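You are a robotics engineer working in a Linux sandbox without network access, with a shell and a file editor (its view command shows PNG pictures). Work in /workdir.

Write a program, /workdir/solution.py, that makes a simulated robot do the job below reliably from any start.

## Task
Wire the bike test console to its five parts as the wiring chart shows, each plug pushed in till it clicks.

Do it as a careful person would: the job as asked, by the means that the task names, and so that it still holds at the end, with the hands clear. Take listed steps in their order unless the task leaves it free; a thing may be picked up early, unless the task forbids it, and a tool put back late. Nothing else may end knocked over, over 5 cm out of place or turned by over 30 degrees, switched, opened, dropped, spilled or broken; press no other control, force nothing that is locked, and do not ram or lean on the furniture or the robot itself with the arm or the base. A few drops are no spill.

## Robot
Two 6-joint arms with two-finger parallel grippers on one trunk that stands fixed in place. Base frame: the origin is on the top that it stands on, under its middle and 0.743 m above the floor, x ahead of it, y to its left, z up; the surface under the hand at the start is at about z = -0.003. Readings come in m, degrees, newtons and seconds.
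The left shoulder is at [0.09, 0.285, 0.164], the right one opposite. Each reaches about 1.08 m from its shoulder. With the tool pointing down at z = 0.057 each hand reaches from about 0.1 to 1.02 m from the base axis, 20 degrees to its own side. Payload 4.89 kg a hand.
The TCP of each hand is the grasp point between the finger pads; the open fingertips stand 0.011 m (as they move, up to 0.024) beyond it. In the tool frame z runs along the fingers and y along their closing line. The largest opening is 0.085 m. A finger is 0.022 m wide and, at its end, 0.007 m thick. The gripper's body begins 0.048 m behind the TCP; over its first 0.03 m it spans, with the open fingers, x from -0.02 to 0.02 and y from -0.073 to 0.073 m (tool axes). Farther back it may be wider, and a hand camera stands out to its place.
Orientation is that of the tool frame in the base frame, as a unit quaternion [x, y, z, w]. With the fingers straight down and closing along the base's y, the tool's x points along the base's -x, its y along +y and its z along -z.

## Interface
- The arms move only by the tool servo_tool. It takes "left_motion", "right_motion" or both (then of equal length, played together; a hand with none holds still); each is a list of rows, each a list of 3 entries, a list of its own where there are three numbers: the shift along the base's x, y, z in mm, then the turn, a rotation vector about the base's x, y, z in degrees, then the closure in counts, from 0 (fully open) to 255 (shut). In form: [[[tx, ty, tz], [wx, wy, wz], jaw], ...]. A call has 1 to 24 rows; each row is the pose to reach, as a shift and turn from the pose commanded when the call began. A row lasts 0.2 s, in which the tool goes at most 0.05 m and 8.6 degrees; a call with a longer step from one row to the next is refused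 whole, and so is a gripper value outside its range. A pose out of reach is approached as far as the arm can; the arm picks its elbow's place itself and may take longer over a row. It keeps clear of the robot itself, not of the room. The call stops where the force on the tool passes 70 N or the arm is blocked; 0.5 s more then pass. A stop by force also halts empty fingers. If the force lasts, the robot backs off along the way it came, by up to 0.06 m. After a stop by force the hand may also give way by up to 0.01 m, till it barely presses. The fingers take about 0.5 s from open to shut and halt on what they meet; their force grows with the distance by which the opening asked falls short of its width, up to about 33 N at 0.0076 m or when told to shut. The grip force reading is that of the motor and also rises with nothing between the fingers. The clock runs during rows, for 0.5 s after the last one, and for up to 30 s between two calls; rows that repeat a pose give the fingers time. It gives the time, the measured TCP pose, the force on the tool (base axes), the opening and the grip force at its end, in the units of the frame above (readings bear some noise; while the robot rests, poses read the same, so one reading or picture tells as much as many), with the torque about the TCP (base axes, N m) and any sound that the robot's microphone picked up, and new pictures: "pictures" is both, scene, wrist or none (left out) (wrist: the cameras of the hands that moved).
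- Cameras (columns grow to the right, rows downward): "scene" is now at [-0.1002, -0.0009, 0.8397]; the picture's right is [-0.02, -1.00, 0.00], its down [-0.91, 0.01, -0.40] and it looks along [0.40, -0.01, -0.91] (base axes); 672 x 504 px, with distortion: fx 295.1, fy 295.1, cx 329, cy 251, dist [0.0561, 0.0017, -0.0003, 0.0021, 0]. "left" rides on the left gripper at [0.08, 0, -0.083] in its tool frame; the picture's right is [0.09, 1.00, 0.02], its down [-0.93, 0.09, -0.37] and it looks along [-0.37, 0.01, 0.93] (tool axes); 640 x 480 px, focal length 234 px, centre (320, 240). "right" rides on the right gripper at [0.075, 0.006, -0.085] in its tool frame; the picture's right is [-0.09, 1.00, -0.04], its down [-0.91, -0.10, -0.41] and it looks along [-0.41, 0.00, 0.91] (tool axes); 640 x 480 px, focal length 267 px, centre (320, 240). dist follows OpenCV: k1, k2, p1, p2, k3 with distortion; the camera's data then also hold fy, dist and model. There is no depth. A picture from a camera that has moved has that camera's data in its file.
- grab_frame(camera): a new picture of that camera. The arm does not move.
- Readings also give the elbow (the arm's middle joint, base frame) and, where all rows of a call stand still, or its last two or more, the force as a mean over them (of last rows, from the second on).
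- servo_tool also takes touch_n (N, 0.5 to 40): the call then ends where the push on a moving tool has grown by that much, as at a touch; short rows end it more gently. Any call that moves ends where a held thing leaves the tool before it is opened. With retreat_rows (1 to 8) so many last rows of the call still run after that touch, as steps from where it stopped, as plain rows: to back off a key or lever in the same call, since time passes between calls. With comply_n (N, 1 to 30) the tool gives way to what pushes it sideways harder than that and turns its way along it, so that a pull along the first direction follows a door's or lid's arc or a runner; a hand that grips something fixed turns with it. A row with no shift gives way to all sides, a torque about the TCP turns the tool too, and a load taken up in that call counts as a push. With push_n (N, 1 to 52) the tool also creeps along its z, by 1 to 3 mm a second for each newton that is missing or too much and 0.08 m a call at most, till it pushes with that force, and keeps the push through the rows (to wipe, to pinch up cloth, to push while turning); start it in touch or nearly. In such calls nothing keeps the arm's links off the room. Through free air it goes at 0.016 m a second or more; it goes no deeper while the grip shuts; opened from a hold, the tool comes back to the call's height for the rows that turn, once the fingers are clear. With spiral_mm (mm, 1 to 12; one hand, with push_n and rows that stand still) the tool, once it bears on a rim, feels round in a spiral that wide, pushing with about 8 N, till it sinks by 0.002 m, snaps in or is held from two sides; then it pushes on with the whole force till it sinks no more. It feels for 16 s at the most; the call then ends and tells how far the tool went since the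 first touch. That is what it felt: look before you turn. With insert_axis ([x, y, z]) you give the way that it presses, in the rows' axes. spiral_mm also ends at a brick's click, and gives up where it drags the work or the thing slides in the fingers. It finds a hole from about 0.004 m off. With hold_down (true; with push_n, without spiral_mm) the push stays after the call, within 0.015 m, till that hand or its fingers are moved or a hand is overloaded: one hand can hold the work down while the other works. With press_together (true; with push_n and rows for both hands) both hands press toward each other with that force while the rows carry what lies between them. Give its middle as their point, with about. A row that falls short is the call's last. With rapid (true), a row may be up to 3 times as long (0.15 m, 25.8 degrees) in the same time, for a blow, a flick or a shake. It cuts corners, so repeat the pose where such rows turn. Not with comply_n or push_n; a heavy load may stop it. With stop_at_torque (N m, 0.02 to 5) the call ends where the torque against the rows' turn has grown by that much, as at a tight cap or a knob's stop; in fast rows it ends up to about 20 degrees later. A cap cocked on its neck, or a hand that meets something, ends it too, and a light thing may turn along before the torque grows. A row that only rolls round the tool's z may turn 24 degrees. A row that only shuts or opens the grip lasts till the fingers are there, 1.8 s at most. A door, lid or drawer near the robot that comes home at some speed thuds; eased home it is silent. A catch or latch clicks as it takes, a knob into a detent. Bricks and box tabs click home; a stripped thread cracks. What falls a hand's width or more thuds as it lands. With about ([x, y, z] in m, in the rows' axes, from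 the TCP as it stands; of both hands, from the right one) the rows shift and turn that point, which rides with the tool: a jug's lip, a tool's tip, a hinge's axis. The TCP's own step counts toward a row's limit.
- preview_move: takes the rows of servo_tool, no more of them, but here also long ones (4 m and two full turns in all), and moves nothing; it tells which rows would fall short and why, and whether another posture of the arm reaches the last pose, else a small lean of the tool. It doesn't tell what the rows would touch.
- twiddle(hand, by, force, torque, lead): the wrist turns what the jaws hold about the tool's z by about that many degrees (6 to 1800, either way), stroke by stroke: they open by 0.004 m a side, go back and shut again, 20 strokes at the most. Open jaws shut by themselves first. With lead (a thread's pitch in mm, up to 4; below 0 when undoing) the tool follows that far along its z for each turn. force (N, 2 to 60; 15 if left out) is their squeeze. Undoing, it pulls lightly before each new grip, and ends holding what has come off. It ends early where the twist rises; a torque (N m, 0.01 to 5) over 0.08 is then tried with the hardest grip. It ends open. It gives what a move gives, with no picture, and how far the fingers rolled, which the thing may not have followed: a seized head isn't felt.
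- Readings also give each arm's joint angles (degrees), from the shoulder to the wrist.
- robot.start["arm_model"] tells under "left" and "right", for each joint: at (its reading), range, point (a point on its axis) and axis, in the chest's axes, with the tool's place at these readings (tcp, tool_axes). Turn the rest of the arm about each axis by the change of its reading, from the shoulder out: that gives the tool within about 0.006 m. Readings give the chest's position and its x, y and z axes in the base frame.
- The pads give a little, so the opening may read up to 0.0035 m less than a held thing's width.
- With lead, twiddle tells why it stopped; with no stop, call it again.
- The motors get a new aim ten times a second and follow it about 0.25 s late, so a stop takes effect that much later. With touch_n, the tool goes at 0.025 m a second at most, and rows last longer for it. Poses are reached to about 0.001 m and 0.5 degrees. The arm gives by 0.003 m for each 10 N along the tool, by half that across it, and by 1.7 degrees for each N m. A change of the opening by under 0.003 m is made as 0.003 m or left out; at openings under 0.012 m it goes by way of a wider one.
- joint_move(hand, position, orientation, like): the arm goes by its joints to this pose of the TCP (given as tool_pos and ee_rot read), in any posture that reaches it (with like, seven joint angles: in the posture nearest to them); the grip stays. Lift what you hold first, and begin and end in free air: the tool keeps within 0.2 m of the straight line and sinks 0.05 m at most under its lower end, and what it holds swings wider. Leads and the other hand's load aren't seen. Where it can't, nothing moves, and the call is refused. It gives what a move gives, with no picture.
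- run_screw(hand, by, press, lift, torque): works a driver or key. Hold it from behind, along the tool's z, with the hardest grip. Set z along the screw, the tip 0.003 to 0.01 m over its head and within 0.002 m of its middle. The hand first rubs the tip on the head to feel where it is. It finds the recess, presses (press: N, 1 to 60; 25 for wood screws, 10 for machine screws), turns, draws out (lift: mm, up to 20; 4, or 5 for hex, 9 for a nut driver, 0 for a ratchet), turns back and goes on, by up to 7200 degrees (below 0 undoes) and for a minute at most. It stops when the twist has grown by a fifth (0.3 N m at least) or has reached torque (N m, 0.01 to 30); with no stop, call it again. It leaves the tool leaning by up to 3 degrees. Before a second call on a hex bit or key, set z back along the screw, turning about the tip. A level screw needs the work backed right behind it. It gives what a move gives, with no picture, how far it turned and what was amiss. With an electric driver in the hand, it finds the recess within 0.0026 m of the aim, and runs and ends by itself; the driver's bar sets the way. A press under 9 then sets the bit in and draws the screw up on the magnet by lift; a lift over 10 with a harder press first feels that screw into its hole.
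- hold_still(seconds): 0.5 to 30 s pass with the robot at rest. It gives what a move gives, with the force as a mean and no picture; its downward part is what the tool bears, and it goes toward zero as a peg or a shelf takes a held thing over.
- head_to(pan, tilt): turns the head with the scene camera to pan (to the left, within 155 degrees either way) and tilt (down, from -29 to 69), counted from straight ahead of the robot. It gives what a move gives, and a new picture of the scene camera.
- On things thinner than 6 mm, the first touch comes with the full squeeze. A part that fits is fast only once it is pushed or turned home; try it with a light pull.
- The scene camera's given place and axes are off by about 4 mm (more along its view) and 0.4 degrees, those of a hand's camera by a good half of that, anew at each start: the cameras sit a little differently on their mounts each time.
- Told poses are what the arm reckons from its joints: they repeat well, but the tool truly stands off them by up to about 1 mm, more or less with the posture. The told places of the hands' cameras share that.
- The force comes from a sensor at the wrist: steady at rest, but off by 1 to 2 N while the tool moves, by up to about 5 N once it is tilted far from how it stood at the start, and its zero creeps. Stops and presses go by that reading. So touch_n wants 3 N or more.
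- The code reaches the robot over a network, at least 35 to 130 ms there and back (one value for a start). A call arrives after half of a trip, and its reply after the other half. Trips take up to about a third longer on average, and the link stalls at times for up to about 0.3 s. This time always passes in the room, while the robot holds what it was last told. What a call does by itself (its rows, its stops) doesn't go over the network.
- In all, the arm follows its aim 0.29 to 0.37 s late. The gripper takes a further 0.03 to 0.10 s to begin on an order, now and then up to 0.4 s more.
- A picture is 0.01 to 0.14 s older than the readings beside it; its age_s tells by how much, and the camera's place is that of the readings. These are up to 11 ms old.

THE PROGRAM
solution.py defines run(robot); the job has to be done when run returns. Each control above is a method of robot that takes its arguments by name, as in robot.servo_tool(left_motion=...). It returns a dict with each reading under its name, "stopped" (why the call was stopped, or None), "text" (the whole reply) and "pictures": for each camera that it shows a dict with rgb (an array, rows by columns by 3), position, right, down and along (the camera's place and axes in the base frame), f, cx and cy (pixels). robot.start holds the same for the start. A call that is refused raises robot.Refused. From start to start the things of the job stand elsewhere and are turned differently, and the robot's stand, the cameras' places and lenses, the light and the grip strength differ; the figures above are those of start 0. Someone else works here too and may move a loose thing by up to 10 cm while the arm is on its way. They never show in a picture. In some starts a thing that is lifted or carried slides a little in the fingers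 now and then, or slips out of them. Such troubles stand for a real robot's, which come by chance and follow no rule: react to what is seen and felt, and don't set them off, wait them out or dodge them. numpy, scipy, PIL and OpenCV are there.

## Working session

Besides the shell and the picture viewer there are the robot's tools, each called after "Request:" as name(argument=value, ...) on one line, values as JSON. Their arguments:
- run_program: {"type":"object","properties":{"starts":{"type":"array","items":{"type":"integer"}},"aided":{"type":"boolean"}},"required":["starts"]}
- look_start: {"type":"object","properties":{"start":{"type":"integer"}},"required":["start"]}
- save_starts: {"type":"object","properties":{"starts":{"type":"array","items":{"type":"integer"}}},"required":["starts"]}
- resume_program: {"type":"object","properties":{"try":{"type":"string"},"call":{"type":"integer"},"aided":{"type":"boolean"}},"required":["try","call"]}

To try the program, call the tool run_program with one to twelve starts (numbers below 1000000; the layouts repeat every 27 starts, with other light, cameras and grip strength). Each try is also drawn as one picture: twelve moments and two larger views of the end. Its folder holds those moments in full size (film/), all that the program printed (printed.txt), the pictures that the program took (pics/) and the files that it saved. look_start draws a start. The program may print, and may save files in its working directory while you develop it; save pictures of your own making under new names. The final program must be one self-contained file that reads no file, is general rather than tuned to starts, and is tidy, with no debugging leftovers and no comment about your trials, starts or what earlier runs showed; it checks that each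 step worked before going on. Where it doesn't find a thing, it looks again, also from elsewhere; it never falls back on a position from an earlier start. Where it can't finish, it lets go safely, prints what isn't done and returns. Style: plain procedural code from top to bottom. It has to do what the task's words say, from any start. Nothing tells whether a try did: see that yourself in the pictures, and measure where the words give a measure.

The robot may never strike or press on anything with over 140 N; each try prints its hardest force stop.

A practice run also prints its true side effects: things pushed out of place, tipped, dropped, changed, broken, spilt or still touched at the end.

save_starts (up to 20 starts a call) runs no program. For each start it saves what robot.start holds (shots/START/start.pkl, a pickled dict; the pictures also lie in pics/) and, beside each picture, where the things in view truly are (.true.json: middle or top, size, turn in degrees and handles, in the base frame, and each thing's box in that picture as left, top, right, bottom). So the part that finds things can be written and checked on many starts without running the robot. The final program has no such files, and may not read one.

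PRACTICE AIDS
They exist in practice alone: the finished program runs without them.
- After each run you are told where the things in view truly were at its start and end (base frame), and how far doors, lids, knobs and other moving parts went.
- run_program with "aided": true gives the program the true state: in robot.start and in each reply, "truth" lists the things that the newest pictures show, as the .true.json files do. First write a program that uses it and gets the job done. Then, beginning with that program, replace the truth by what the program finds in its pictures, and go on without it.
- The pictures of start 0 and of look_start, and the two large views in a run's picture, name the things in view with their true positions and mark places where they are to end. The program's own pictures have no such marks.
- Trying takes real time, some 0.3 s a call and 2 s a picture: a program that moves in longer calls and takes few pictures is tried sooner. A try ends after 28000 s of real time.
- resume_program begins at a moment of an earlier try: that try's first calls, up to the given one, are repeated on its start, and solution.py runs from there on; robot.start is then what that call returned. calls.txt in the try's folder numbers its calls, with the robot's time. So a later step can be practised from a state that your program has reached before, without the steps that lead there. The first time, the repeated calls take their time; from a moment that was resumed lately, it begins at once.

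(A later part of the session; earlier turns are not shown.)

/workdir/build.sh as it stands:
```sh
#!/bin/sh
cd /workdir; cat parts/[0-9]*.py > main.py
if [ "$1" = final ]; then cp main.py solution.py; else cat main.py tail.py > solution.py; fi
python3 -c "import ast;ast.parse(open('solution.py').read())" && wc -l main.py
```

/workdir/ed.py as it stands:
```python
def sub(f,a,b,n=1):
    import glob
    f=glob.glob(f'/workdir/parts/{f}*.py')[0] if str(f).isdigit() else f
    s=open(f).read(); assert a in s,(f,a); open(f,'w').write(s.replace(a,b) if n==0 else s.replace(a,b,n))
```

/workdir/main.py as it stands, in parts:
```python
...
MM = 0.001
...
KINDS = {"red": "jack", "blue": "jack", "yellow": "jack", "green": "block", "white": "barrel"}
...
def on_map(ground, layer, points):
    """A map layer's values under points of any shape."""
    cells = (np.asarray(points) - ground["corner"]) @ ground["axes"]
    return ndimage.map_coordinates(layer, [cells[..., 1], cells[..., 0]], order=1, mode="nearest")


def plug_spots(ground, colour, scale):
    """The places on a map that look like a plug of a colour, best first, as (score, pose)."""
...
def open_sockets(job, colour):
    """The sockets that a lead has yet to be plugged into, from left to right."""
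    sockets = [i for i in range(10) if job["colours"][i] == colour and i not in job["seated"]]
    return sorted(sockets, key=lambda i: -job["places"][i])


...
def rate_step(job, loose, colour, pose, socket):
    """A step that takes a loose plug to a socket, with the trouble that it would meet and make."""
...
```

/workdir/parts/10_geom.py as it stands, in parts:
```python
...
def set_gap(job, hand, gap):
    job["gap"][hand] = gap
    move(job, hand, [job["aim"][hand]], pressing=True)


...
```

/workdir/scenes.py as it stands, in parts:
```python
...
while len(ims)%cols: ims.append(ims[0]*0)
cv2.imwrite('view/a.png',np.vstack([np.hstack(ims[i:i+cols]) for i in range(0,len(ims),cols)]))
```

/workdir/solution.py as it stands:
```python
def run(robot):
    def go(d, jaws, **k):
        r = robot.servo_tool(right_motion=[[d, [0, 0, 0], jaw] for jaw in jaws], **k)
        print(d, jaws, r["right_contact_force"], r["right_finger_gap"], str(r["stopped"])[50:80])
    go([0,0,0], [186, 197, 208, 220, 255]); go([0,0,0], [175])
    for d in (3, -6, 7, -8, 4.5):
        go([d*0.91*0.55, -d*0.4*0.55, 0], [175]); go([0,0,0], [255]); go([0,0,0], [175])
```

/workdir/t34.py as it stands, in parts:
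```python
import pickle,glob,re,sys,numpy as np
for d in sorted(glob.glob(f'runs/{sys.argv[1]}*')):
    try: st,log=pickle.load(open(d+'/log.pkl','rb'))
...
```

```bash
cd /workdir && cat > e44.py <<'E'
from ed import sub
sub(60,'''    set_gap(job, hand, 0)
    return True
''','''    for gap in [*np.arange(hold["gap"], max(hold["width"] - 2 * MM, 12 * MM), -3.6 * MM)[1:], 0]:
        set_gap(job, hand, gap)
    return True
''')
sub(60,'round a hold and shuts them, unless','round a hold and eases them shut, unless')
sub(10,'(0.2, 0.26, 0.33)','(0.2, 0.1, 0.3)')
E
python3 e44.py; ./build.sh; awk 'length>120{print FILENAME": "FNR": "length}' parts/*.py; cat parts/30_rig.py | sed -n '1,52p;66,150p'; cat parts/40_map.py parts/41_fit.py
```

```text
1476 main.py
parts/42_find.py: 23: 122
parts/70_run.py: 22: 121
parts/70_run.py: 79: 123
parts/70_run.py: 178: 124
# ---------------------------------------------------------------- the rig and the chart

def on_rail(job, behind, left, height, yaw=0.0, lean=0.0):
    """A pose told from the table under the console's middle port."""
    return np.r_[placed(job["rail"], [behind, left, height]), job["rail"][3] + yaw, lean, 0]


def rail_in(view):
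    """The rail's rough pose in a view of the head camera, by its wood between the grey boxes, and how well it fits."""
    step = 4 * MM
    far, across = np.meshgrid(np.arange(0.25, 0.7, step), np.arange(-0.75, 0.75, step), indexing="ij")
    a, b = np.meshgrid(np.arange(-12, 13) * step, np.arange(-125, 126) * step, indexing="ij")
    from_part = np.abs(b[..., None] - 1.015 * SOCKET_PLACES[5:]).min(-1)
    patches = [(a > -0.01) & (a < 0.002) & (np.abs(b) < 0.42),
               (a > 0) & (((b > 0.115) & (b < 0.17)) | ((b > 0.265) & (b < 0.295)) | ((b < -0.115) & (b > -0.155))),
               (a < -0.014) & (a > -0.03) & (np.abs(b) < 0.42), (a > -0.01) & (np.abs(b) > 0.45),
               (a > 0.01) & ((np.abs(b) < 0.1) | (from_part < 0.028))]
    fits = []
    for yaw in np.arange(-28, 28.1, 0.5) * DEG:
        ahead, left = heading(yaw)
        points = far[..., None] * ahead + across[..., None] * left
        level = np.log(sample(view["rgb"], project(view, points)) + 8)
        edge, gaps, front, ends, boxes = (cv2.filter2D(level[..., 0] - level[..., 2], -1, patch / patch.sum())
                                          for patch in patches)
        score = edge - np.maximum(front, boxes) + gaps - np.maximum(boxes, ends)
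        fits.append((np.r_[points.reshape(-1, 3)[score.argmax()] - 7 * MM * ahead, yaw, 0, 0], score.max()))
    return max(fits, key=lambda fit: fit[1])


def chart_in(job, view):
    """The leads' colours in the order of the chart's rows, or None if the chart can't be made out."""
    height, left = np.meshgrid(np.arange(0.5, 0.16, -2 * MM), np.arange(-0.16, 0.16, 2 * MM), indexing="ij")
    rgb = sample(view["rgb"], project(view, placed(job["rail"], np.stack([0.085 + 0.4 * height, left, height], -1))))
    ratio = (rgb + 4) / (np.percentile(rgb, 75, (0, 1)) + 4)
    rows = {}
    for colour in HUES:
        bars = ndimage.median_filter(tint(ratio, colour)[1], (1, 35)).max(1)
        if bars.max() < 0.3:
            return None
        rows[colour] = ndimage.gaussian_filter1d(bars, 1.5).argmax()
    order = sorted(rows, key=rows.get) + ["white"]
    return order if [KINDS[colour] for colour in order] == SOCKET_KINDS[:5] else None


def wall_in(job, view, side):
    """How far from the console the table ends at a side wall."""
    behind, aside = np.meshgrid(np.arange(0.0, 0.2, 0.01), np.arange(0.52, 0.9, 5 * MM), indexing="ij")
    points = placed(job["rail"], np.stack([behind, side * aside, 0 * aside], -1))
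    level = np.log(sample(view["rgb"], project(view, points)) + 8)
    warmth = np.median(level[..., 0] - level[..., 2], 0)
    return aside[0, np.argmax(warmth > (warmth[:10].mean() + warmth[-10:].mean()) / 2)]

def ports_in(job, views):
    """The rough place of the console's middle port, by the row of five light plates."""
    height, left = np.meshgrid(np.arange(-0.005, 0.08, MM), np.arange(-0.135, 0.135, MM), indexing="ij")
    z, y = np.meshgrid(np.arange(-18, 14), np.arange(-102, 103), indexing="ij")
    plates = ((np.abs(z) < 10) & (np.abs((y + 20.5) % 41 - 20.5) < 12)).astype(np.float32)
    fits = []
    for behind in np.arange(-0.024, 0.025, 2 * MM):
        points = placed(job["rail"], np.stack([np.full_like(left, behind), left, height], -1))
        image = np.mean([np.log(sample(view["rgb"], project(view, points)).mean(2) + 5) for view in views], 0)
        _, score, _, (column, row) = cv2.minMaxLoc(cv2.matchTemplate(image, plates, cv2.TM_CCOEFF_NORMED))
        fits.append((score, points[row + 18, column + 102]))
    return max(fits, key=lambda fit: fit[0])[1]


def hole_in(view, near, yaw, kind, reach):
    """Where a view shows a socket's hole on the upright face through near, or None."""
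    offsets = np.arange(-reach - 11 * MM, reach + 11 * MM, MM / 4)
    points = near + offsets[:, None, None] * UP + offsets[None, :, None] * heading(yaw)[1]
    if not in_view(view, project(view, near), 15):
        return None
    image = sample(view["rgb"], project(view, points)).mean(2)
    z, y = np.meshgrid(*[np.arange(-40, 41) / 4] * 2, indexing="ij")
    rim = {"jack": np.hypot(y, z) - 2.1, "barrel": np.hypot(y, z) - 3.1,
           "block": np.maximum(np.abs(y) - 6.3, np.abs(z) - 4.4)}[kind].astype(np.float32)
    inner, outer = (cv2.matchTemplate(image, (ring / ring.sum()).astype(np.float32), cv2.TM_CCORR)
                    for ring in ((rim < 0) & (rim > -2), (rim > 0.2) & (rim < 2.2)))
    match = cv2.matchTemplate(image, np.tanh(rim / 0.8), cv2.TM_CCOEFF_NORMED, mask=(rim < 3).astype(np.float32))
    _, score, _, (column, row) = cv2.minMaxLoc(np.nan_to_num(match, posinf=0, neginf=0) * (inner < 0.9 * outer))
    return points[row + 40, column + 40] if score > 0.75 else None


def socket_row(model):
    """The ten sockets for a model: the middle port's place, the rail's yaw and each socket's own offset."""
    return placed(model[:4], model[4:].reshape(10, 3) + SOCKET_PLACES[:, None] * [0, 1, 0])


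def fit_sockets(job, hand):
    """Fits the row of sockets to the holes in a hand's views of them. Tells whether the console was made out."""
    views = job["surveys"][hand]
    model = np.r_[ports_in(job, views[:3]), job["rail"][3], np.zeros(30)]
    for count, reach in ((5, 4 * MM), (10, 10 * MM), (10, 2 * MM)):
        near = socket_row(model)
        holes = [(view, i, hole_in(view, near[i], model[3], SOCKET_KINDS[i], reach))
                 for view in views for i in range(count)]
        holes = [(view, i, project(view, hole)) for view, i, hole in holes if hole is not None]
        if len(holes) < 8:
            return False

        def misfit(guess):
            sockets = socket_row(guess)
            off = [(project(view, sockets[i]) - pixel) / 0.4 for view, i, pixel in holes]
            return np.r_[np.concatenate(off), guess[4:] / np.tile([0.3 * MM, 3 * MM, 0.3 * MM], 10)]

        model = least_squares(misfit, model, loss="soft_l1", x_scale=MM).x
    sockets = job["sockets"][hand] = socket_row(model)
    job["sighted"][hand] = {i for view, i, _ in holes if distance(view["position"], sockets[i]) < 0.24}
    job["scale"] = distance(sockets[0], sockets[4]) / (4 * PORT_PITCH)
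    job["table"][hand] = model[2] - SOCKET_HEIGHT * job["scale"]
    job["rail"] = np.r_[model[:2], job["table"][hand], model[3], 0, 0]
    for i in job["sighted"][hand]:
        job["places"][i] = local(job["rail"], sockets[i])[1]
    return True


def survey(job, hand, stations):
    """Looks at the sockets from stations (left, yaw, lean) along the rail and measures them anew."""
    job["gap"][hand] = 5 * MM
    for left, yaw, lean in stations:
        fly(job, hand, on_rail(job, -0.045 if lean else -0.07, left, 0.125, yaw * DEG, lean * DEG), look=True)
        job["surveys"][hand].append(hand_view(job, hand))
    return fit_sockets(job, hand)


def prepare(job, hand):
    """Lets a hand measure the sockets for itself, as the two arms reckon a little differently."""
    side = SIDE[hand]
    for spread in (0.12, 0.08):
        job["mount"][hand], job["surveys"][hand] = np.zeros(6), []
        stations = [(-spread * side, 0, 15), (0, 0, 15), (spread * side, 0, 15), (0.24 * side, 20 * side, 0)]
        if calibrate(job, hand) and survey(job, hand, stations):
            break
    park(job, hand)


def sight_socket(job, hand, socket):
# ---------------------------------------------------------------- finding plugs

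def tint(ratio, colour):
    """How strongly colours, given relative to the table's, show a lead's colour: as such, and per brightness."""
    red, green, blue = np.moveaxis(ratio, -1, 0)
    light = (red + green + blue) / 3
    u, v = red - green, (red + green) / 2 - blue
    if colour == "white":
        vivid = np.clip(np.hypot(u, v) / (light + 0.05) / 0.12 - 2.2, 0, 1)
        strength = (red - blue + 0.5 * np.clip(light - 1.08, 0, None)) * (1 - vivid)
        return strength, np.clip(strength / 0.4, 0, 1) * np.clip(light / 0.2 - 3.3, 0, 1)
    hue, spread, full = HUES[colour]
    off = np.abs(wrap(np.arctan2(v, u) - hue * DEG)) / DEG
    strength = np.hypot(u, v) * np.clip((spread - off) / 10, 0, 1)
    return strength, np.clip(strength / (light + 0.1) / full, 0, 1)


def table_map(job, view, centre, half, step):
    """The leads as seen from above, on a level grid round centre: rows run ahead, columns to the left."""
    ahead, left = heading(job["rail"][3])
    a, b = (np.arange(-size, size, step) for size in half)
    points = centre + a[:, None, None] * ahead + b[None, :, None] * left
    behind, aside, _ = np.moveaxis(local(job["rail"], points), -1, 0)
    x, y = points[..., 0], np.abs(points[..., 1])
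    robot = (x < 0.1) | ((x < 0.14) & ((y < 0.06) | (y > 0.2))) | ((x < 0.185) & (y > 0.27))
    pixels = project(view, points)
    seen = in_view(view, pixels) & ~robot & (behind < -0.012) & (np.abs(aside) < 0.58)
    if "table" in view:
        seen &= pixels[..., 1] < 360
    rgb = sample(view["rgb"], pixels)
    usual = np.median(rgb[seen], 0) if seen.any() else np.full(3, 128.0)
    ratio = (rgb + 4) / (usual + 4)
    plain = seen & (np.ptp(ratio, axis=2) < 0.25 * ratio.mean(2)) & (ratio.mean(2) > 0.55)
    coarse = max(1, round(3 * MM / step))
    backdrop = cv2.medianBlur(np.where(plain[..., None], rgb, usual)[::coarse, ::coarse].astype(np.uint8), 21)
    ratio = (rgb + 4) / (cv2.resize(cv2.blur(backdrop.astype(np.float32), (5, 5)), rgb.shape[1::-1]) + 4.5)
    cover = {colour: (tint(ratio, colour)[1] * seen).astype(np.float32) for colour in KINDS}
    cover["white"] *= 1 - cv2.dilate(np.maximum(cover["red"], cover["yellow"]), np.ones((3, 3)))
    rise = (job["rail"][2] + SOCKET_HEIGHT - centre[2]) / (view["position"][2] - centre[2])
    behind, aside, _ = np.moveaxis(local(job["rail"], points + rise * (view["position"] - points)), -1, 0)
    for socket in job["seated"]:
        cover[job["colours"][socket]][(behind > -0.048) & (np.abs(aside - job["places"][socket]) < 0.018)] = 0
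    return {"corner": points[0, 0], "axes": np.array([left, ahead]).T / step, "step": step, "points": points,
            "seen": seen, "cover": cover, "view": view}


def on_map(ground, layer, points):
    """A map layer's values under points of any shape."""
    cells = (np.asarray(points) - ground["corner"]) @ ground["axes"]
    return ndimage.map_coordinates(layer, [cells[..., 1], cells[..., 0]], order=1, mode="nearest")


def plug_spots(ground, colour, scale):
    """The places on a map that look like a plug of a colour, best first, as (score, pose)."""
    cover, step = ground["cover"][colour], ground["step"]
    stride = max(1, round(2 * MM / step))
    thick = cv2.GaussianBlur(cover, (0, 0), 4 * MM / step)[::stride, ::stride].ravel()
    order = np.argsort(-thick)[:900]
    centres = ground["points"][::stride, ::stride].reshape(-1, 3)[order[thick[order] > 0.5]]
    half = SHAPES[KINDS[colour]]["width"] / 2 / MM
    patches = [(1.0, np.linspace(-11, 11, 6), [2.5 - half, 0, half - 2.5]), (0.3, [-19, -23, -27], [0]),
               (-0.5, np.linspace(-12, 12, 5), [-half - 5, half + 5]), (-0.4, [20, 24, 28], [-4, 0, 4]),
               (-0.3, [-21, -26], [-8, 8])]
    probes = np.array([[x, y, 0, weight / len(xs) / len(ys)] for weight, xs, ys in patches for x in xs for y in ys])
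    yaws = np.arange(-180, 180, 7.5) * DEG
    turned = np.array([probes[:, :3] @ attitude(yaw).T for yaw in yaws]) * MM * scale
    scores = on_map(ground, cover, centres[:, None, None] + turned) @ probes[:, 3] / 1.3
    spots = []
    while scores.size and scores.max() > 0.38 and len(spots) < 5:
        i, j = np.unravel_index(scores.argmax(), scores.shape)
        spots.append((scores[i, j], np.r_[centres[i], yaws[j], 0, 0]))
        apart = np.abs(local(spots[-1][1], centres))
        scores[(apart[:, 0] < 28 * MM) & (apart[:, 1] < 10 * MM)] = 0
    return spots


def plug_solids(kind, scale):
    """The corners of a plug's body, strain relief and first bit of cord, about the body's middle."""
    body = []
    for x, inset in ((-BODY / 2, 1.3 * MM), (2 * MM - BODY / 2, 0), (BODY / 2 - MM, 0), (BODY / 2, MM)):
        y, z = SHAPES[kind]["width"] / 2 + 0.3 * MM - inset, HEIGHT / 2 - inset
        body += [[x, i * (y - cut), j * (z - 2 * MM + cut)] for i in (1, -1) for j in (1, -1) for cut in (0, 2 * MM)]
    turns = np.arange(12) * np.pi / 6
    rings = [np.c_[np.full(12, -BODY / 2 - x * MM), radius * MM * np.cos(turns), radius * MM * np.sin(turns)]
             for x, radius in ((0, 4.5), (9, 2.9), (7, 2.6), (20, 5))]
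    return [np.array(body) * scale, np.vstack(rings[:2]) * scale, np.vstack(rings[2:]) * scale]


def plug_outline(view, pose, solids):
    """Points (in the plug's frame) on the outline that a view has of a plug, with their normals in the picture."""
    flat = [project(view, placed(pose, solid)).astype(np.float32) for solid in solids]
    hulls = [cv2.convexHull(corners, returnPoints=False).ravel() for corners in flat]
    points, normals = [], []
    for k in (0, 1):
        ring, solid = flat[k][hulls[k]], solids[k][hulls[k]]
        sides = np.roll(ring, -1, 0) - ring
        lengths = np.linalg.norm(sides, axis=1) + 1e-9
        ends = np.cumsum(lengths)
        for at in (np.arange((64, 24)[k]) + 0.5) * ends[-1] / (64, 24)[k]:
            i = np.searchsorted(ends, at)
            part = 1 - (ends[i] - at) / lengths[i]
            pixel = (ring[i] + part * sides[i]).tolist()
            if all(cv2.pointPolygonTest(flat[m][hulls[m]], pixel, True) < (-1, -1, 0)[m] for m in range(3) if m != k):
                points.append(solid[i] + part * (solid[(i + 1) % len(ring)] - solid[i]))
                normals.append(sides[i, ::-1] * [1, -1] / lengths[i])
    return np.array(points), np.array(normals)


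def plug_edges(view, colour, pose, solids, reach):
    """Where a plug's colour really ends near its outline: the points, normals and edges, and the outline's count."""
    points, normals = plug_outline(view, pose, solids)
    pixels = project(view, placed(pose, points))
    offsets = np.arange(-reach - 1.5, reach + 1.6, 0.25)
    rgb = sample(view["rgb"], pixels[:, None] + offsets[:, None] * normals[:, None])
    strength, cover = tint((rgb + 4) / (view["table"] + 4), colour)
    inside, outside = strength[:, :-12], strength[:, 12:]
    fall = (inside - outside) / (np.abs(inside) + np.abs(outside) + 0.25) * (cover[:, :-12] > 0.3)
    best = (fall * (1 - 0.35 * (offsets[6:-6] / reach) ** 2)).argmax(1)
    window = best[:, None] + np.arange(12)
    slope = np.take_along_axis(-np.diff(strength, axis=1), window, 1)
    slope = np.clip(slope - 0.3 * slope.max(1, keepdims=True), 0, None) + 1e-9
    edges = pixels + normals * (((offsets[window] + 0.125) * slope).sum(1) / slope.sum(1))[:, None]
    good = (fall[np.arange(len(best)), best] > 0.2) & in_view(view, pixels)
    return points[good], normals[good], edges[good], len(points)


def fit_plug(views, colour, scale, guess, spread, prior=None):
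    """Fits a plug's pose to its outline in views; spread tells how far it may lie from the prior.

    Also returns the share of the outline that fits in each view."""
    solids = plug_solids(KINDS[colour], scale)
    prior = guess if prior is None else prior
    sigma = np.array(spread) * ([MM] * 3 + [DEG] * 3)
    pose = np.array(guess, float)
    for reach in (5, 3, 2):
        found = [plug_edges(view, colour, pose, solids, reach) for view in views]

        def across(trial):
            return [((project(view, placed(trial, points)) - edges) * normals).sum(1)
                    for view, (points, normals, edges, _) in zip(views, found)]

        def misfit(trial):
            off = np.concatenate(across(trial)) / (0.25 * reach)
            return np.r_[0.7 * np.sign(off) * np.sqrt(np.log1p(off ** 2)), (trial - prior) / sigma]

        pose = least_squares(misfit, pose, x_scale=[MM] * 3 + [3 * DEG] * 3, max_nfev=15).x
    return pose, [np.clip(1.4 - np.abs(off), 0, 1).sum() / edges[3] for off, edges in zip(across(pose), found)]


def fit_lying(job, hand, views, colour, guess):
    """Fits a plug that may lie tipped or rolled. It is taken to lie flat unless the views clearly show otherwise."""
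    period = np.pi if KINDS[colour] == "block" else np.pi / 2
    rolls = np.array([0, 30, -30, 90] if KINDS[colour] == "block" else [0, 28, -28]) * DEG
    fits = [fit_plug(views, colour, job["scale"], np.r_[guess[:5], roll], (5, 5, 2, 8, 6, 20)) for roll in rolls]
    pose, shares = max(fits, key=lambda fit: sum(fit[1]) - 0.08 * abs(np.sin(fit[0][5])))
    raised = pose[2] - job["table"][hand] - HEIGHT * job["scale"] / 2
    pose[5] = (pose[5] + period / 2) % period - period / 2
    pose[4:] *= (np.abs(pose[4:]) > [4.5 * DEG, 9 * DEG]) & (raised > 0)
    return pose, shares
```

```bash
cd /workdir && cat > e45.py <<'E'
from ed import sub
sub(42,'''    line = trail[:16, None, :3] + np.linspace(0, 1, 5)[:, None] * np.diff(trail, axis=0, append=trail[-1:])[:16, None, :3]
    covers = [on_map(ground, cover, line).max(1) for''','''    points = trail[:17, :3]
    line = np.linspace(points, np.vstack([points[1:], points[-1]]), 5)
    covers = [on_map(ground, cover, line).max(0) for''')
sub(70,'''    ground["spots"] = {colour: plug_spots(ground, colour, job["scale"]) for colour in KINDS if open_sockets(job, colour)}''',
'''    ground["spots"] = {colour: plug_spots(ground, colour, job["scale"])
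                       for colour in KINDS if open_sockets(job, colour)}''')
sub(70,'''    steps = [rate_step(job, loose, colour, pose, socket) for colour, pose in loose for socket in open_sockets(job, colour)]''',
'''    steps = [rate_step(job, loose, colour, pose, socket)
             for colour, pose in loose for socket in open_sockets(job, colour)]''')
sub(70,'''        print(f"Not done: the {job['colours'][socket]} lead is not home in {'its part' if socket >= 5 else 'the console'}.")''',
'''        where = "its part" if socket >= 5 else "the console"
        print(f"Not done: the {job['colours'][socket]} lead is not home in {where}.")''')
E
python3 e45.py; ./build.sh final; awk 'length>120' solution.py; python3 -m pyflakes solution.py 2>&1 | head; tail -5 solution.py; python3 -c "import solution"; rm -rf src/parts_v3; cp -r parts src/parts_v3
```

```text
1480 main.py
python3.13: No module named pyflakes
    for socket in missing:
        where = "its part" if socket >= 5 else "the console"
        print(f"Not done: the {job['colours'][socket]} lead is not home in {where}.")
    if not missing:
        print("All ten plugs clicked and are seen in their sockets.")
```

Request:
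run_program(starts=[14,15,16,17,18,19,20,21,22,23])

```text
start 14: the program ran to its end; ended at 915 s after 513 calls; force stops 0; side effects: none; picture: runs/021_start14/film.png
truly, at the start (base frame, m): red lead middle [0.336, 0.478, -0.004]; red plug middle [0.441, 0.42, 0.0], turned -158.0 degrees; red plug middle [0.387, 0.368, 0.0], turned -136.0 degrees; blue lead middle [0.291, 0.049, -0.004]; blue plug middle [0.403, 0.001, 0.001], turned -145.0 degrees; blue plug middle [0.37, 0.008, 0.0], turned -94.0 degrees; yellow lead middle [0.276, -0.347, -0.004]; yellow plug middle [0.412, -0.345, 0.0], turned -76.0 degrees; yellow plug middle [0.367, -0.37, 0.0], turned -95.0 degrees; green lead middle [0.349, 0.12, -0.002]; green plug middle [0.435, 0.219, 0.0], turned -40.0 degrees; green plug middle [0.452, 0.154, 0.0], turned -44.0 degrees; white lead middle [0.253, -0.273, -0.002]; white plug middle [0.273, -0.141, 0.0], turned -21.0 degrees; white plug middle [0.382, -0.231, 0.0], turned -28.0 degrees; wiring chart middle [0.676, -0.038, 0.199], turned -96.0 degrees
truly, at the end (base frame, m): red lead middle [0.396, 0.166, 0.018]; red plug middle [0.495, 0.317, 0.034], turned -95.0 degrees; red plug middle [0.47, 0.07, 0.034], turned -96.0 degrees; blue lead middle [0.359, 0.133, 0.009]; blue plug middle [0.483, 0.198, 0.034], turned -96.0 degrees; blue plug middle [0.465, 0.029, 0.034], turned -96.0 degrees; yellow lead middle [0.342, -0.085, 0.01]; yellow plug middle [0.461, -0.011, 0.034], turned -96.0 degrees; yellow plug middle [0.441, -0.2, 0.034], turned -97.0 degrees; green lead middle [0.34, -0.15, 0.012]; green plug middle [0.456, -0.052, 0.035], turned -96.0 degrees; green plug middle [0.431, -0.29, 0.034], turned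 -96.0 degrees; white lead middle [0.344, -0.224, 0.011]; white plug middle [0.45, -0.093, 0.034], turned -96.0 degrees; white plug middle [0.419, -0.384, 0.034], turned -96.0 degrees
All ten plugs clicked and are seen in their sockets.

start 15: the program ran to its end; ended at 728 s after 420 calls; force stops 0; side effects: none; picture: runs/021_start15/film.png
truly, at the start (base frame, m): red lead middle [0.269, 0.368, -0.002]; red plug middle [0.379, 0.421, 0.003], turned -71.0 degrees; red plug middle [0.368, 0.402, 0.003], turned -63.0 degrees; blue lead middle [0.253, 0.135, -0.002]; blue plug middle [0.355, 0.146, 0.003], turned -85.0 degrees; blue plug middle [0.368, 0.1, 0.003], turned -114.0 degrees; yellow lead middle [0.238, -0.319, -0.002]; yellow plug middle [0.3, -0.264, 0.003], turned -74.0 degrees; yellow plug middle [0.393, -0.315, 0.003], turned -83.0 degrees; green lead middle [0.272, 0.318, 0.001]; green plug middle [0.368, 0.261, 0.003], turned -159.0 degrees; green plug middle [0.344, 0.24, 0.003], turned -114.0 degrees; white lead middle [0.283, -0.157, -0.002]; white plug middle [0.368, -0.067, 0.003], turned -27.0 degrees; white plug middle [0.405, -0.173, 0.003], turned -64.0 degrees; wiring chart middle [0.672, 0.072, 0.194], turned -84.0 degrees
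truly, at the end (base frame, m): red lead middle [0.337, 0.255, 0.015]; red plug middle [0.43, 0.388, 0.037], turned -85.0 degrees; red plug middle [0.452, 0.141, 0.036], turned -85.0 degrees; blue lead middle [0.341, 0.17, 0.011]; blue plug middle [0.441, 0.268, 0.036], turned -85.0 degrees; blue plug middle [0.456, 0.1, 0.036], turned -85.0 degrees; yellow lead middle [0.359, -0.043, 0.012]; yellow plug middle [0.459, 0.059, 0.036], turned -85.0 degrees; yellow plug middle [0.476, -0.13, 0.036], turned -85.0 degrees; green lead middle [0.367, -0.113, 0.014]; green plug middle [0.462, 0.018, 0.037], turned -85.0 degrees; green plug middle [0.483, -0.22, 0.036], turned -85.0 degrees; white lead middle [0.386, -0.174, 0.013]; white plug middle [0.464, -0.023, 0.036], turned -84.0 degrees; white plug middle [0.49, -0.315, 0.036], turned -85.0 degrees
All ten plugs clicked and are seen in their sockets.

start 16: the program ran to its end; ended at 795 s after 429 calls; force stops 0; side effects: none; picture: runs/021_start16/film.png
truly, at the start (base frame, m): red lead middle [0.211, 0.264, -0.002]; red plug middle [0.272, 0.228, 0.002], turned -154.0 degrees; red plug middle [0.332, 0.184, 0.002], turned -125.0 degrees; blue lead middle [0.284, -0.18, 0.001]; blue plug middle [0.333, -0.082, 0.002], turned -51.0 degrees; blue plug middle [0.419, -0.136, 0.002], turned -54.0 degrees; yellow lead middle [0.41, -0.495, -0.002]; yellow plug middle [0.497, -0.392, 0.002], turned -46.0 degrees; yellow plug middle [0.507, -0.457, 0.002], turned -54.0 degrees; green lead middle [0.257, 0.062, -0.002]; green plug middle [0.406, 0.059, 0.002], turned -109.0 degrees; green plug middle [0.329, 0.015, 0.002], turned -132.0 degrees; white lead middle [0.28, -0.294, 0.0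]; white plug middle [0.395, -0.249, 0.002], turned -74.0 degrees; white plug middle [0.389, -0.318, 0.002], turned -72.0 degrees; wiring chart middle [0.689, -0.054, 0.183], turned -79.0 degrees
truly, at the end (base frame, m): red lead middle [0.345, 0.096, 0.012]; red plug middle [0.423, 0.237, 0.036], turned -79.0 degrees; red plug middle [0.469, -0.007, 0.036], turned -79.0 degrees; blue lead middle [0.348, 0.006, 0.013]; blue plug middle [0.445, 0.119, 0.036], turned -79.0 degrees; blue plug middle [0.477, -0.047, 0.036], turned -79.0 degrees; yellow lead middle [0.403, -0.224, 0.015]; yellow plug middle [0.484, -0.087, 0.036], turned -79.0 degrees; yellow plug middle [0.519, -0.274, 0.036], turned -79.0 degrees; green lead middle [0.411, -0.271, 0.014]; green plug middle [0.491, -0.127, 0.036], turned -78.0 degrees; green plug middle [0.535, -0.362, 0.036], turned -80.0 degrees; white lead middle [0.444, -0.295, 0.019]; white plug middle [0.497, -0.166, 0.036], turned -83.0 degrees; white plug middle [0.551, -0.455, 0.036], turned -83.0 degrees
All ten plugs clicked and are seen in their sockets.

start 17: the program ran to its end; ended at 1061 s after 590 calls; force stops 0; side effects: none; picture: runs/021_start17/film.png
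truly, at the start (base frame, m): red lead middle [0.029, 0.213, 0.002]; red plug middle [0.145, 0.263, 0.006], turned -106.0 degrees; red plug middle [0.142, 0.179, 0.006], turned -87.0 degrees; blue lead middle [0.209, -0.026, 0.002]; blue plug middle [0.282, 0.089, 0.006], turned -53.0 degrees; blue plug middle [0.347, -0.037, 0.006], turned -78.0 degrees; yellow lead middle [0.236, -0.415, 0.002]; yellow plug middle [0.356, -0.356, 0.006], turned -65.0 degrees; yellow plug middle [0.341, -0.418, 0.006], turned -75.0 degrees; green lead middle [0.212, 0.1, 0.003]; green plug middle [0.284, 0.205, 0.006], turned -54.0 degrees; green plug middle [0.336, 0.119, 0.006], turned -47.0 degrees; white lead middle [0.232, -0.224, 0.002]; white plug middle [0.271, -0.131, 0.006], turned -80.0 degrees; white plug middle [0.365, -0.181, 0.006], turned -57.0 degrees; wiring chart middle [0.621, 0.026, 0.212], turned -79.0 degrees
truly, at the end (base frame, m): red lead middle [0.269, 0.143, 0.018]; red plug middle [0.343, 0.293, 0.04], turned -77.0 degrees; red plug middle [0.397, 0.049, 0.039], turned -78.0 degrees; blue lead middle [0.282, 0.067, 0.015]; blue plug middle [0.369, 0.176, 0.039], turned -77.0 degrees; blue plug middle [0.406, 0.01, 0.04], turned -78.0 degrees; yellow lead middle [0.327, -0.145, 0.017]; yellow plug middle [0.414, -0.029, 0.04], turned -78.0 degrees; yellow plug middle [0.455, -0.215, 0.04], turned -78.0 degrees; green lead middle [0.406, -0.15, 0.039]; green plug middle [0.423, -0.069, 0.04], turned -77.0 degrees; green plug middle [0.474, -0.302, 0.04], turned -80.0 degrees; white lead middle [0.406, -0.237, 0.071]; white plug middle [0.43, -0.108, 0.04], turned -77.0 degrees; white plug middle [0.492, -0.395, 0.04], turned -81.0 degrees
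All ten plugs clicked and are seen in their sockets.

start 18: the program ran to its end; ended at 991 s after 612 calls; force stops 0; side effects: none; picture: runs/021_start18/film.png
truly, at the start (base frame, m): red lead middle [0.283, 0.337, -0.005]; red plug middle [0.436, 0.37, -0.001], turned -78.0 degrees; red plug middle [0.356, 0.271, -0.001], turned -95.0 degrees; blue lead middle [0.239, -0.018, -0.003]; blue plug middle [0.366, -0.011, -0.001], turned -100.0 degrees; blue plug middle [0.323, -0.137, -0.001], turned -136.0 degrees; yellow lead middle [0.254, -0.243, -0.005]; yellow plug middle [0.354, -0.256, -0.001], turned -122.0 degrees; yellow plug middle [0.359, -0.33, -0.001], turned -129.0 degrees; green lead middle [0.281, 0.063, -0.005]; green plug middle [0.378, 0.082, -0.001], turned -101.0 degrees; green plug middle [0.408, 0.003, -0.001], turned -123.0 degrees; white lead middle [0.159, -0.127, -0.005]; white plug middle [0.251, -0.11, -0.001], turned -72.0 degrees; white plug middle [0.274, -0.136, -0.001], turned -88.0 degrees; wiring chart middle [0.656, -0.046, 0.178], turned -94.0 degrees
truly, at the end (base frame, m): red lead middle [0.381, 0.161, 0.016]; red plug middle [0.479, 0.31, 0.033], turned -95.0 degrees; red plug middle [0.457, 0.062, 0.033], turned -95.0 degrees; blue lead middle [0.345, 0.124, 0.008]; blue plug middle [0.468, 0.191, 0.033], turned -95.0 degrees; blue plug middle [0.453, 0.022, 0.033], turned -95.0 degrees; yellow lead middle [0.332, -0.102, 0.007]; yellow plug middle [0.449, -0.019, 0.033], turned -95.0 degrees; yellow plug middle [0.431, -0.208, 0.033], turned -96.0 degrees; green lead middle [0.331, -0.154, 0.009]; green plug middle [0.445, -0.059, 0.032], turned -94.0 degrees; green plug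 middle [0.423, -0.297, 0.033], turned -97.0 degrees; white lead middle [0.334, -0.238, 0.012]; white plug middle [0.44, -0.099, 0.033], turned -94.0 degrees; white plug middle [0.412, -0.391, 0.033], turned -98.0 degrees
All ten plugs clicked and are seen in their sockets.

start 19: the program ran to its end; ended at 796 s after 467 calls; force stops 0; side effects: none; picture: runs/021_start19/film.png
truly, at the start (base frame, m): red lead middle [0.341, 0.388, -0.004]; red plug middle [0.477, 0.394, 0.001], turned -117.0 degrees; red plug middle [0.429, 0.343, 0.001], turned -91.0 degrees; blue lead middle [0.241, -0.033, -0.002]; blue plug middle [0.348, -0.014, 0.001], turned -97.0 degrees; blue plug middle [0.361, -0.061, 0.001], turned -88.0 degrees; yellow lead middle [0.234, -0.437, -0.004]; yellow plug middle [0.28, -0.298, 0.001], turned -30.0 degrees; yellow plug middle [0.334, -0.397, 0.001], turned -41.0 degrees; green lead middle [0.287, 0.086, -0.003]; green plug middle [0.395, 0.127, 0.001], turned -79.0 degrees; green plug middle [0.407, 0.084, 0.001], turned -84.0 degrees; white lead middle [0.224, -0.169, -0.004]; white plug middle [0.354, -0.152, 0.001], turned -82.0 degrees; white plug middle [0.316, -0.202, 0.001], turned -113.0 degrees; wiring chart middle [0.678, -0.025, 0.198], turned -97.0 degrees
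truly, at the end (base frame, m): red lead middle [0.38, 0.222, 0.011]; red plug middle [0.498, 0.336, 0.035], turned -97.0 degrees; red plug middle [0.468, 0.091, 0.035], turned -97.0 degrees; blue lead middle [0.362, 0.152, 0.011]; blue plug middle [0.483, 0.217, 0.035], turned -97.0 degrees; blue plug middle [0.463, 0.05, 0.035], turned -97.0 degrees; yellow lead middle [0.338, -0.077, 0.011]; yellow plug middle [0.458, 0.009, 0.035], turned -97.0 degrees; yellow plug middle [0.435, -0.18, 0.035], turned -97.0 degrees; green lead middle [0.341, -0.123, 0.013]; green plug middle [0.453, -0.033, 0.035], turned -97.0 degrees; green plug middle [0.424, -0.269, 0.035], turned -97.0 degrees; white lead middle [0.334, -0.203, 0.013]; white plug middle [0.446, -0.073, 0.035], turned -96.0 degrees; white plug middle [0.411, -0.362, 0.035], turned -100.0 degrees
All ten plugs clicked and are seen in their sockets.

start 20: the program ran to its end; ended at 1481 s after 852 calls; force stops 0; side effects: none; picture: runs/021_start20/film.png
truly, at the start (base frame, m): red lead middle [0.255, 0.268, -0.001]; red plug middle [0.357, 0.295, 0.002], turned -81.0 degrees; red plug middle [0.37, 0.265, 0.003], turned -92.0 degrees; blue lead middle [0.265, 0.022, -0.002]; blue plug middle [0.382, -0.003, 0.002], turned -125.0 degrees; blue plug middle [0.352, -0.074, 0.002], turned -137.0 degrees; yellow lead middle [0.214, -0.258, -0.002]; yellow plug middle [0.362, -0.244, 0.002], turned -93.0 degrees; yellow plug middle [0.28, -0.282, 0.002], turned -62.0 degrees; green lead middle [0.294, 0.196, 0.0]; green plug middle [0.361, 0.173, 0.003], turned -130.0 degrees; green plug middle [0.411, 0.136, 0.002], turned -107.0 degrees; white lead middle [0.247, -0.122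, -0.002]; white plug middle [0.317, -0.136, 0.002], turned -125.0 degrees; white plug middle [0.376, -0.195, 0.002], turned -119.0 degrees; wiring chart middle [0.644, -0.084, 0.186], turned -103.0 degrees
truly, at the end (base frame, m): red lead middle [0.419, 0.12, 0.031]; red plug middle [0.51, 0.285, 0.037], turned -101.0 degrees; red plug middle [0.456, 0.045, 0.037], turned -102.0 degrees; blue lead middle [0.356, 0.094, 0.019]; blue plug middle [0.484, 0.168, 0.037], turned -102.0 degrees; blue plug middle [0.447, 0.004, 0.037], turned -103.0 degrees; yellow lead middle [0.308, -0.107, 0.012]; yellow plug middle [0.438, -0.037, 0.037], turned -103.0 degrees; yellow plug middle [0.395, -0.222, 0.037], turned -103.0 degrees; green lead middle [0.363, -0.128, 0.033]; green plug middle [0.428, -0.078, 0.037], turned -103.0 degrees; green plug middle [0.375, -0.309, 0.037], turned -104.0 degrees; white lead middle [0.294, -0.242, 0.012]; white plug middle [0.417, -0.119, 0.037], turned -102.0 degrees; white plug middle [0.353, -0.402, 0.037], turned -104.0 degrees
All ten plugs clicked and are seen in their sockets.

start 21: the program ran to its end; ended at 920 s after 490 calls; force stops 0; side effects: none; picture: runs/021_start21/film.png
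truly, at the start (base frame, m): red lead middle [0.188, 0.259, -0.006]; red plug middle [0.246, 0.319, -0.001], turned -56.0 degrees; red plug middle [0.301, 0.34, -0.001], turned -51.0 degrees; blue lead middle [0.244, 0.044, -0.004]; blue plug middle [0.353, 0.039, -0.001], turned -111.0 degrees; blue plug middle [0.355, -0.018, -0.001], turned -97.0 degrees; yellow lead middle [0.264, -0.34, -0.005]; yellow plug middle [0.375, -0.304, -0.001], turned -83.0 degrees; yellow plug middle [0.38, -0.352, -0.001], turned -84.0 degrees; green lead middle [0.254, 0.105, -0.004]; green plug middle [0.338, 0.209, -0.001], turned -49.0 degrees; green plug middle [0.392, 0.075, -0.001], turned -107.0 degrees; white lead middle [0.239, -0.307, -0.005]; white plug middle [0.316, -0.222, -0.001], turned -54.0 degrees; white plug middle [0.345, -0.26, -0.001], turned -55.0 degrees; wiring chart middle [0.632, -0.044, 0.189], turned -83.0 degrees
truly, at the end (base frame, m): red lead middle [0.363, 0.168, 0.039]; red plug middle [0.39, 0.288, 0.033], turned -84.0 degrees; red plug middle [0.412, 0.041, 0.033], turned -86.0 degrees; blue lead middle [0.295, 0.065, 0.008]; blue plug middle [0.399, 0.168, 0.032], turned -84.0 degrees; blue plug middle [0.416, 0.0, 0.032], turned -85.0 degrees; yellow lead middle [0.316, -0.151, 0.008]; yellow plug middle [0.419, -0.041, 0.033], turned -85.0 degrees; yellow plug middle [0.435, -0.23, 0.033], turned -85.0 degrees; green lead middle [0.341, -0.233, 0.008]; green plug middle [0.422, -0.082, 0.033], turned -85.0 degrees; green plug middle [0.443, -0.32, 0.033], turned -85.0 degrees; white lead middle [0.348, -0.27, 0.008]; white plug middle [0.424, -0.123, 0.033], turned -84.0 degrees; white plug middle [0.449, -0.415, 0.032], turned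 -86.0 degrees
All ten plugs clicked and are seen in their sockets.

start 22: the program ran to its end; ended at 1143 s after 628 calls; force stops 0; side effects: none; picture: runs/021_start22/film.png
truly, at the start (base frame, m): red lead middle [0.398, 0.358, 0.001]; red plug middle [0.476, 0.292, 0.005], turned -159.0 degrees; red plug middle [0.46, 0.251, 0.005], turned -134.0 degrees; blue lead middle [0.244, -0.046, 0.001]; blue plug middle [0.357, -0.011, 0.005], turned -86.0 degrees; blue plug middle [0.362, -0.06, 0.005], turned -86.0 degrees; yellow lead middle [0.164, -0.185, 0.002]; yellow plug middle [0.273, -0.229, 0.005], turned -124.0 degrees; yellow plug middle [0.246, -0.268, 0.005], turned -125.0 degrees; green lead middle [0.308, 0.191, 0.001]; green plug middle [0.448, 0.216, 0.005], turned -86.0 degrees; green plug middle [0.39, 0.172, 0.005], turned -76.0 degrees; white lead middle [0.198, -0.095, 0.003]; white plug middle [0.315, -0.125, 0.005], turned -114.0 degrees; white plug middle [0.286, -0.163, 0.006], turned -118.0 degrees; wiring chart middle [0.653, -0.034, 0.205], turned -103.0 degrees
truly, at the end (base frame, m): red lead middle [0.38, 0.226, 0.015]; red plug middle [0.507, 0.328, 0.039], turned -101.0 degrees; red plug middle [0.457, 0.086, 0.039], turned -102.0 degrees; blue lead middle [0.356, 0.148, 0.016]; blue plug middle [0.483, 0.211, 0.039], turned -101.0 degrees; blue plug middle [0.449, 0.046, 0.039], turned -102.0 degrees; yellow lead middle [0.31, -0.09, 0.016]; yellow plug middle [0.44, 0.005, 0.039], turned -102.0 degrees; yellow plug middle [0.402, -0.181, 0.039], turned -102.0 degrees; green lead middle [0.305, -0.131, 0.016]; green plug middle [0.432, -0.036, 0.039], turned -102.0 degrees; green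 plug middle [0.383, -0.269, 0.039], turned -102.0 degrees; white lead middle [0.328, -0.193, 0.023]; white plug middle [0.362, -0.361, 0.039], turned -104.0 degrees; white plug middle [0.422, -0.076, 0.039], turned -102.0 degrees
All ten plugs clicked and are seen in their sockets.

start 23: the program ran to its end; ended at 703 s after 427 calls; force stops 0; side effects: none; picture: runs/021_start23/film.png
truly, at the start (base frame, m): red lead middle [0.28, 0.451, 0.002]; red plug middle [0.385, 0.376, 0.006], turned -132.0 degrees; red plug middle [0.349, 0.384, 0.006], turned -121.0 degrees; blue lead middle [0.202, 0.06, 0.004]; blue plug middle [0.318, 0.093, 0.006], turned -95.0 degrees; blue plug middle [0.308, 0.077, 0.007], turned -71.0 degrees; yellow lead middle [0.227, -0.347, 0.002]; yellow plug middle [0.342, -0.289, 0.006], turned -69.0 degrees; yellow plug middle [0.333, -0.343, 0.006], turned -74.0 degrees; green lead middle [0.246, 0.32, 0.002]; green plug middle [0.357, 0.304, 0.006], turned -131.0 degrees; green plug middle [0.331, 0.219, 0.006], turned -135.0 degrees; white lead middle [0.235, -0.028, 0.002]; white plug middle [0.327, -0.022, 0.006], turned -87.0 degrees; white plug middle [0.333, -0.039, 0.006], turned -68.0 degrees; wiring chart middle [0.632, -0.011, 0.208], turned -93.0 degrees
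truly, at the end (base frame, m): red lead middle [0.328, 0.247, 0.016]; red plug middle [0.439, 0.366, 0.04], turned -94.0 degrees; red plug middle [0.423, 0.118, 0.04], turned -94.0 degrees; blue lead middle [0.312, 0.159, 0.017]; blue plug middle [0.431, 0.246, 0.04], turned -93.0 degrees; blue plug middle [0.42, 0.077, 0.04], turned -94.0 degrees; yellow lead middle [0.301, -0.059, 0.015]; yellow plug middle [0.417, 0.037, 0.04], turned -93.0 degrees; yellow plug middle [0.405, -0.153, 0.04], turned -94.0 degrees; green lead middle [0.301, -0.118, 0.018]; green plug middle [0.414, -0.004, 0.04], turned -93.0 degrees; green plug middle [0.398, -0.243, 0.04], turned -94.0 degrees; white lead middle [0.31, -0.181, 0.018]; white plug middle [0.41, -0.044, 0.04], turned -93.0 degrees; white plug middle [0.39, -0.337, 0.04], turned -95.0 degrees
All ten plugs clicked and are seen in their sockets.
```

```bash
cd /workdir && cat > ends.py <<'E'
import sys,glob,cv2,numpy as np
# charts (first head picture) and the last hand pictures of each try
ds=sorted(glob.glob(f'runs/{sys.argv[1]}*'),key=lambda d:int(d.split('start')[1])); ims=[]
num=lambda f:int(f.split('/')[-1].split('_')[0])
for d in ds:
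    f=sorted(glob.glob(d+'/film/*.png'))[-1]; im=cv2.imread(f); h,w=im.shape[:2]
    im=cv2.resize(im[int(h*.14):int(h*.68),int(w*.24):int(w*.76)],(480,374),interpolation=cv2.INTER_CUBIC)
    cv2.putText(im,d[9:],(4,16),0,0.55,(0,0,255),2); ims.append(im)
while len(ims)%4: ims.append(ims[0]*0)
cv2.imwrite('view/a.png',np.vstack([np.hstack(ims[i:i+4]) for i in range(0,len(ims),4)]))
E
python3 ends.py 021; for s in 16 17 20; do ls runs/021_start$s/pics/*.png | sort -V | tail -7 | xargs -n1 basename | tr '\n' ' '; echo; done
```

```text
440_right.png 444_right.png 451_right.png 454_right.png 469_left.png 471_left.png 473_right.png 
597_left.png 601_left.png 608_left.png 611_left.png 634_left.png 636_left.png 638_right.png 
868_right.png 872_right.png 879_right.png 882_right.png 896_left.png 898_left.png 900_right.png 
```

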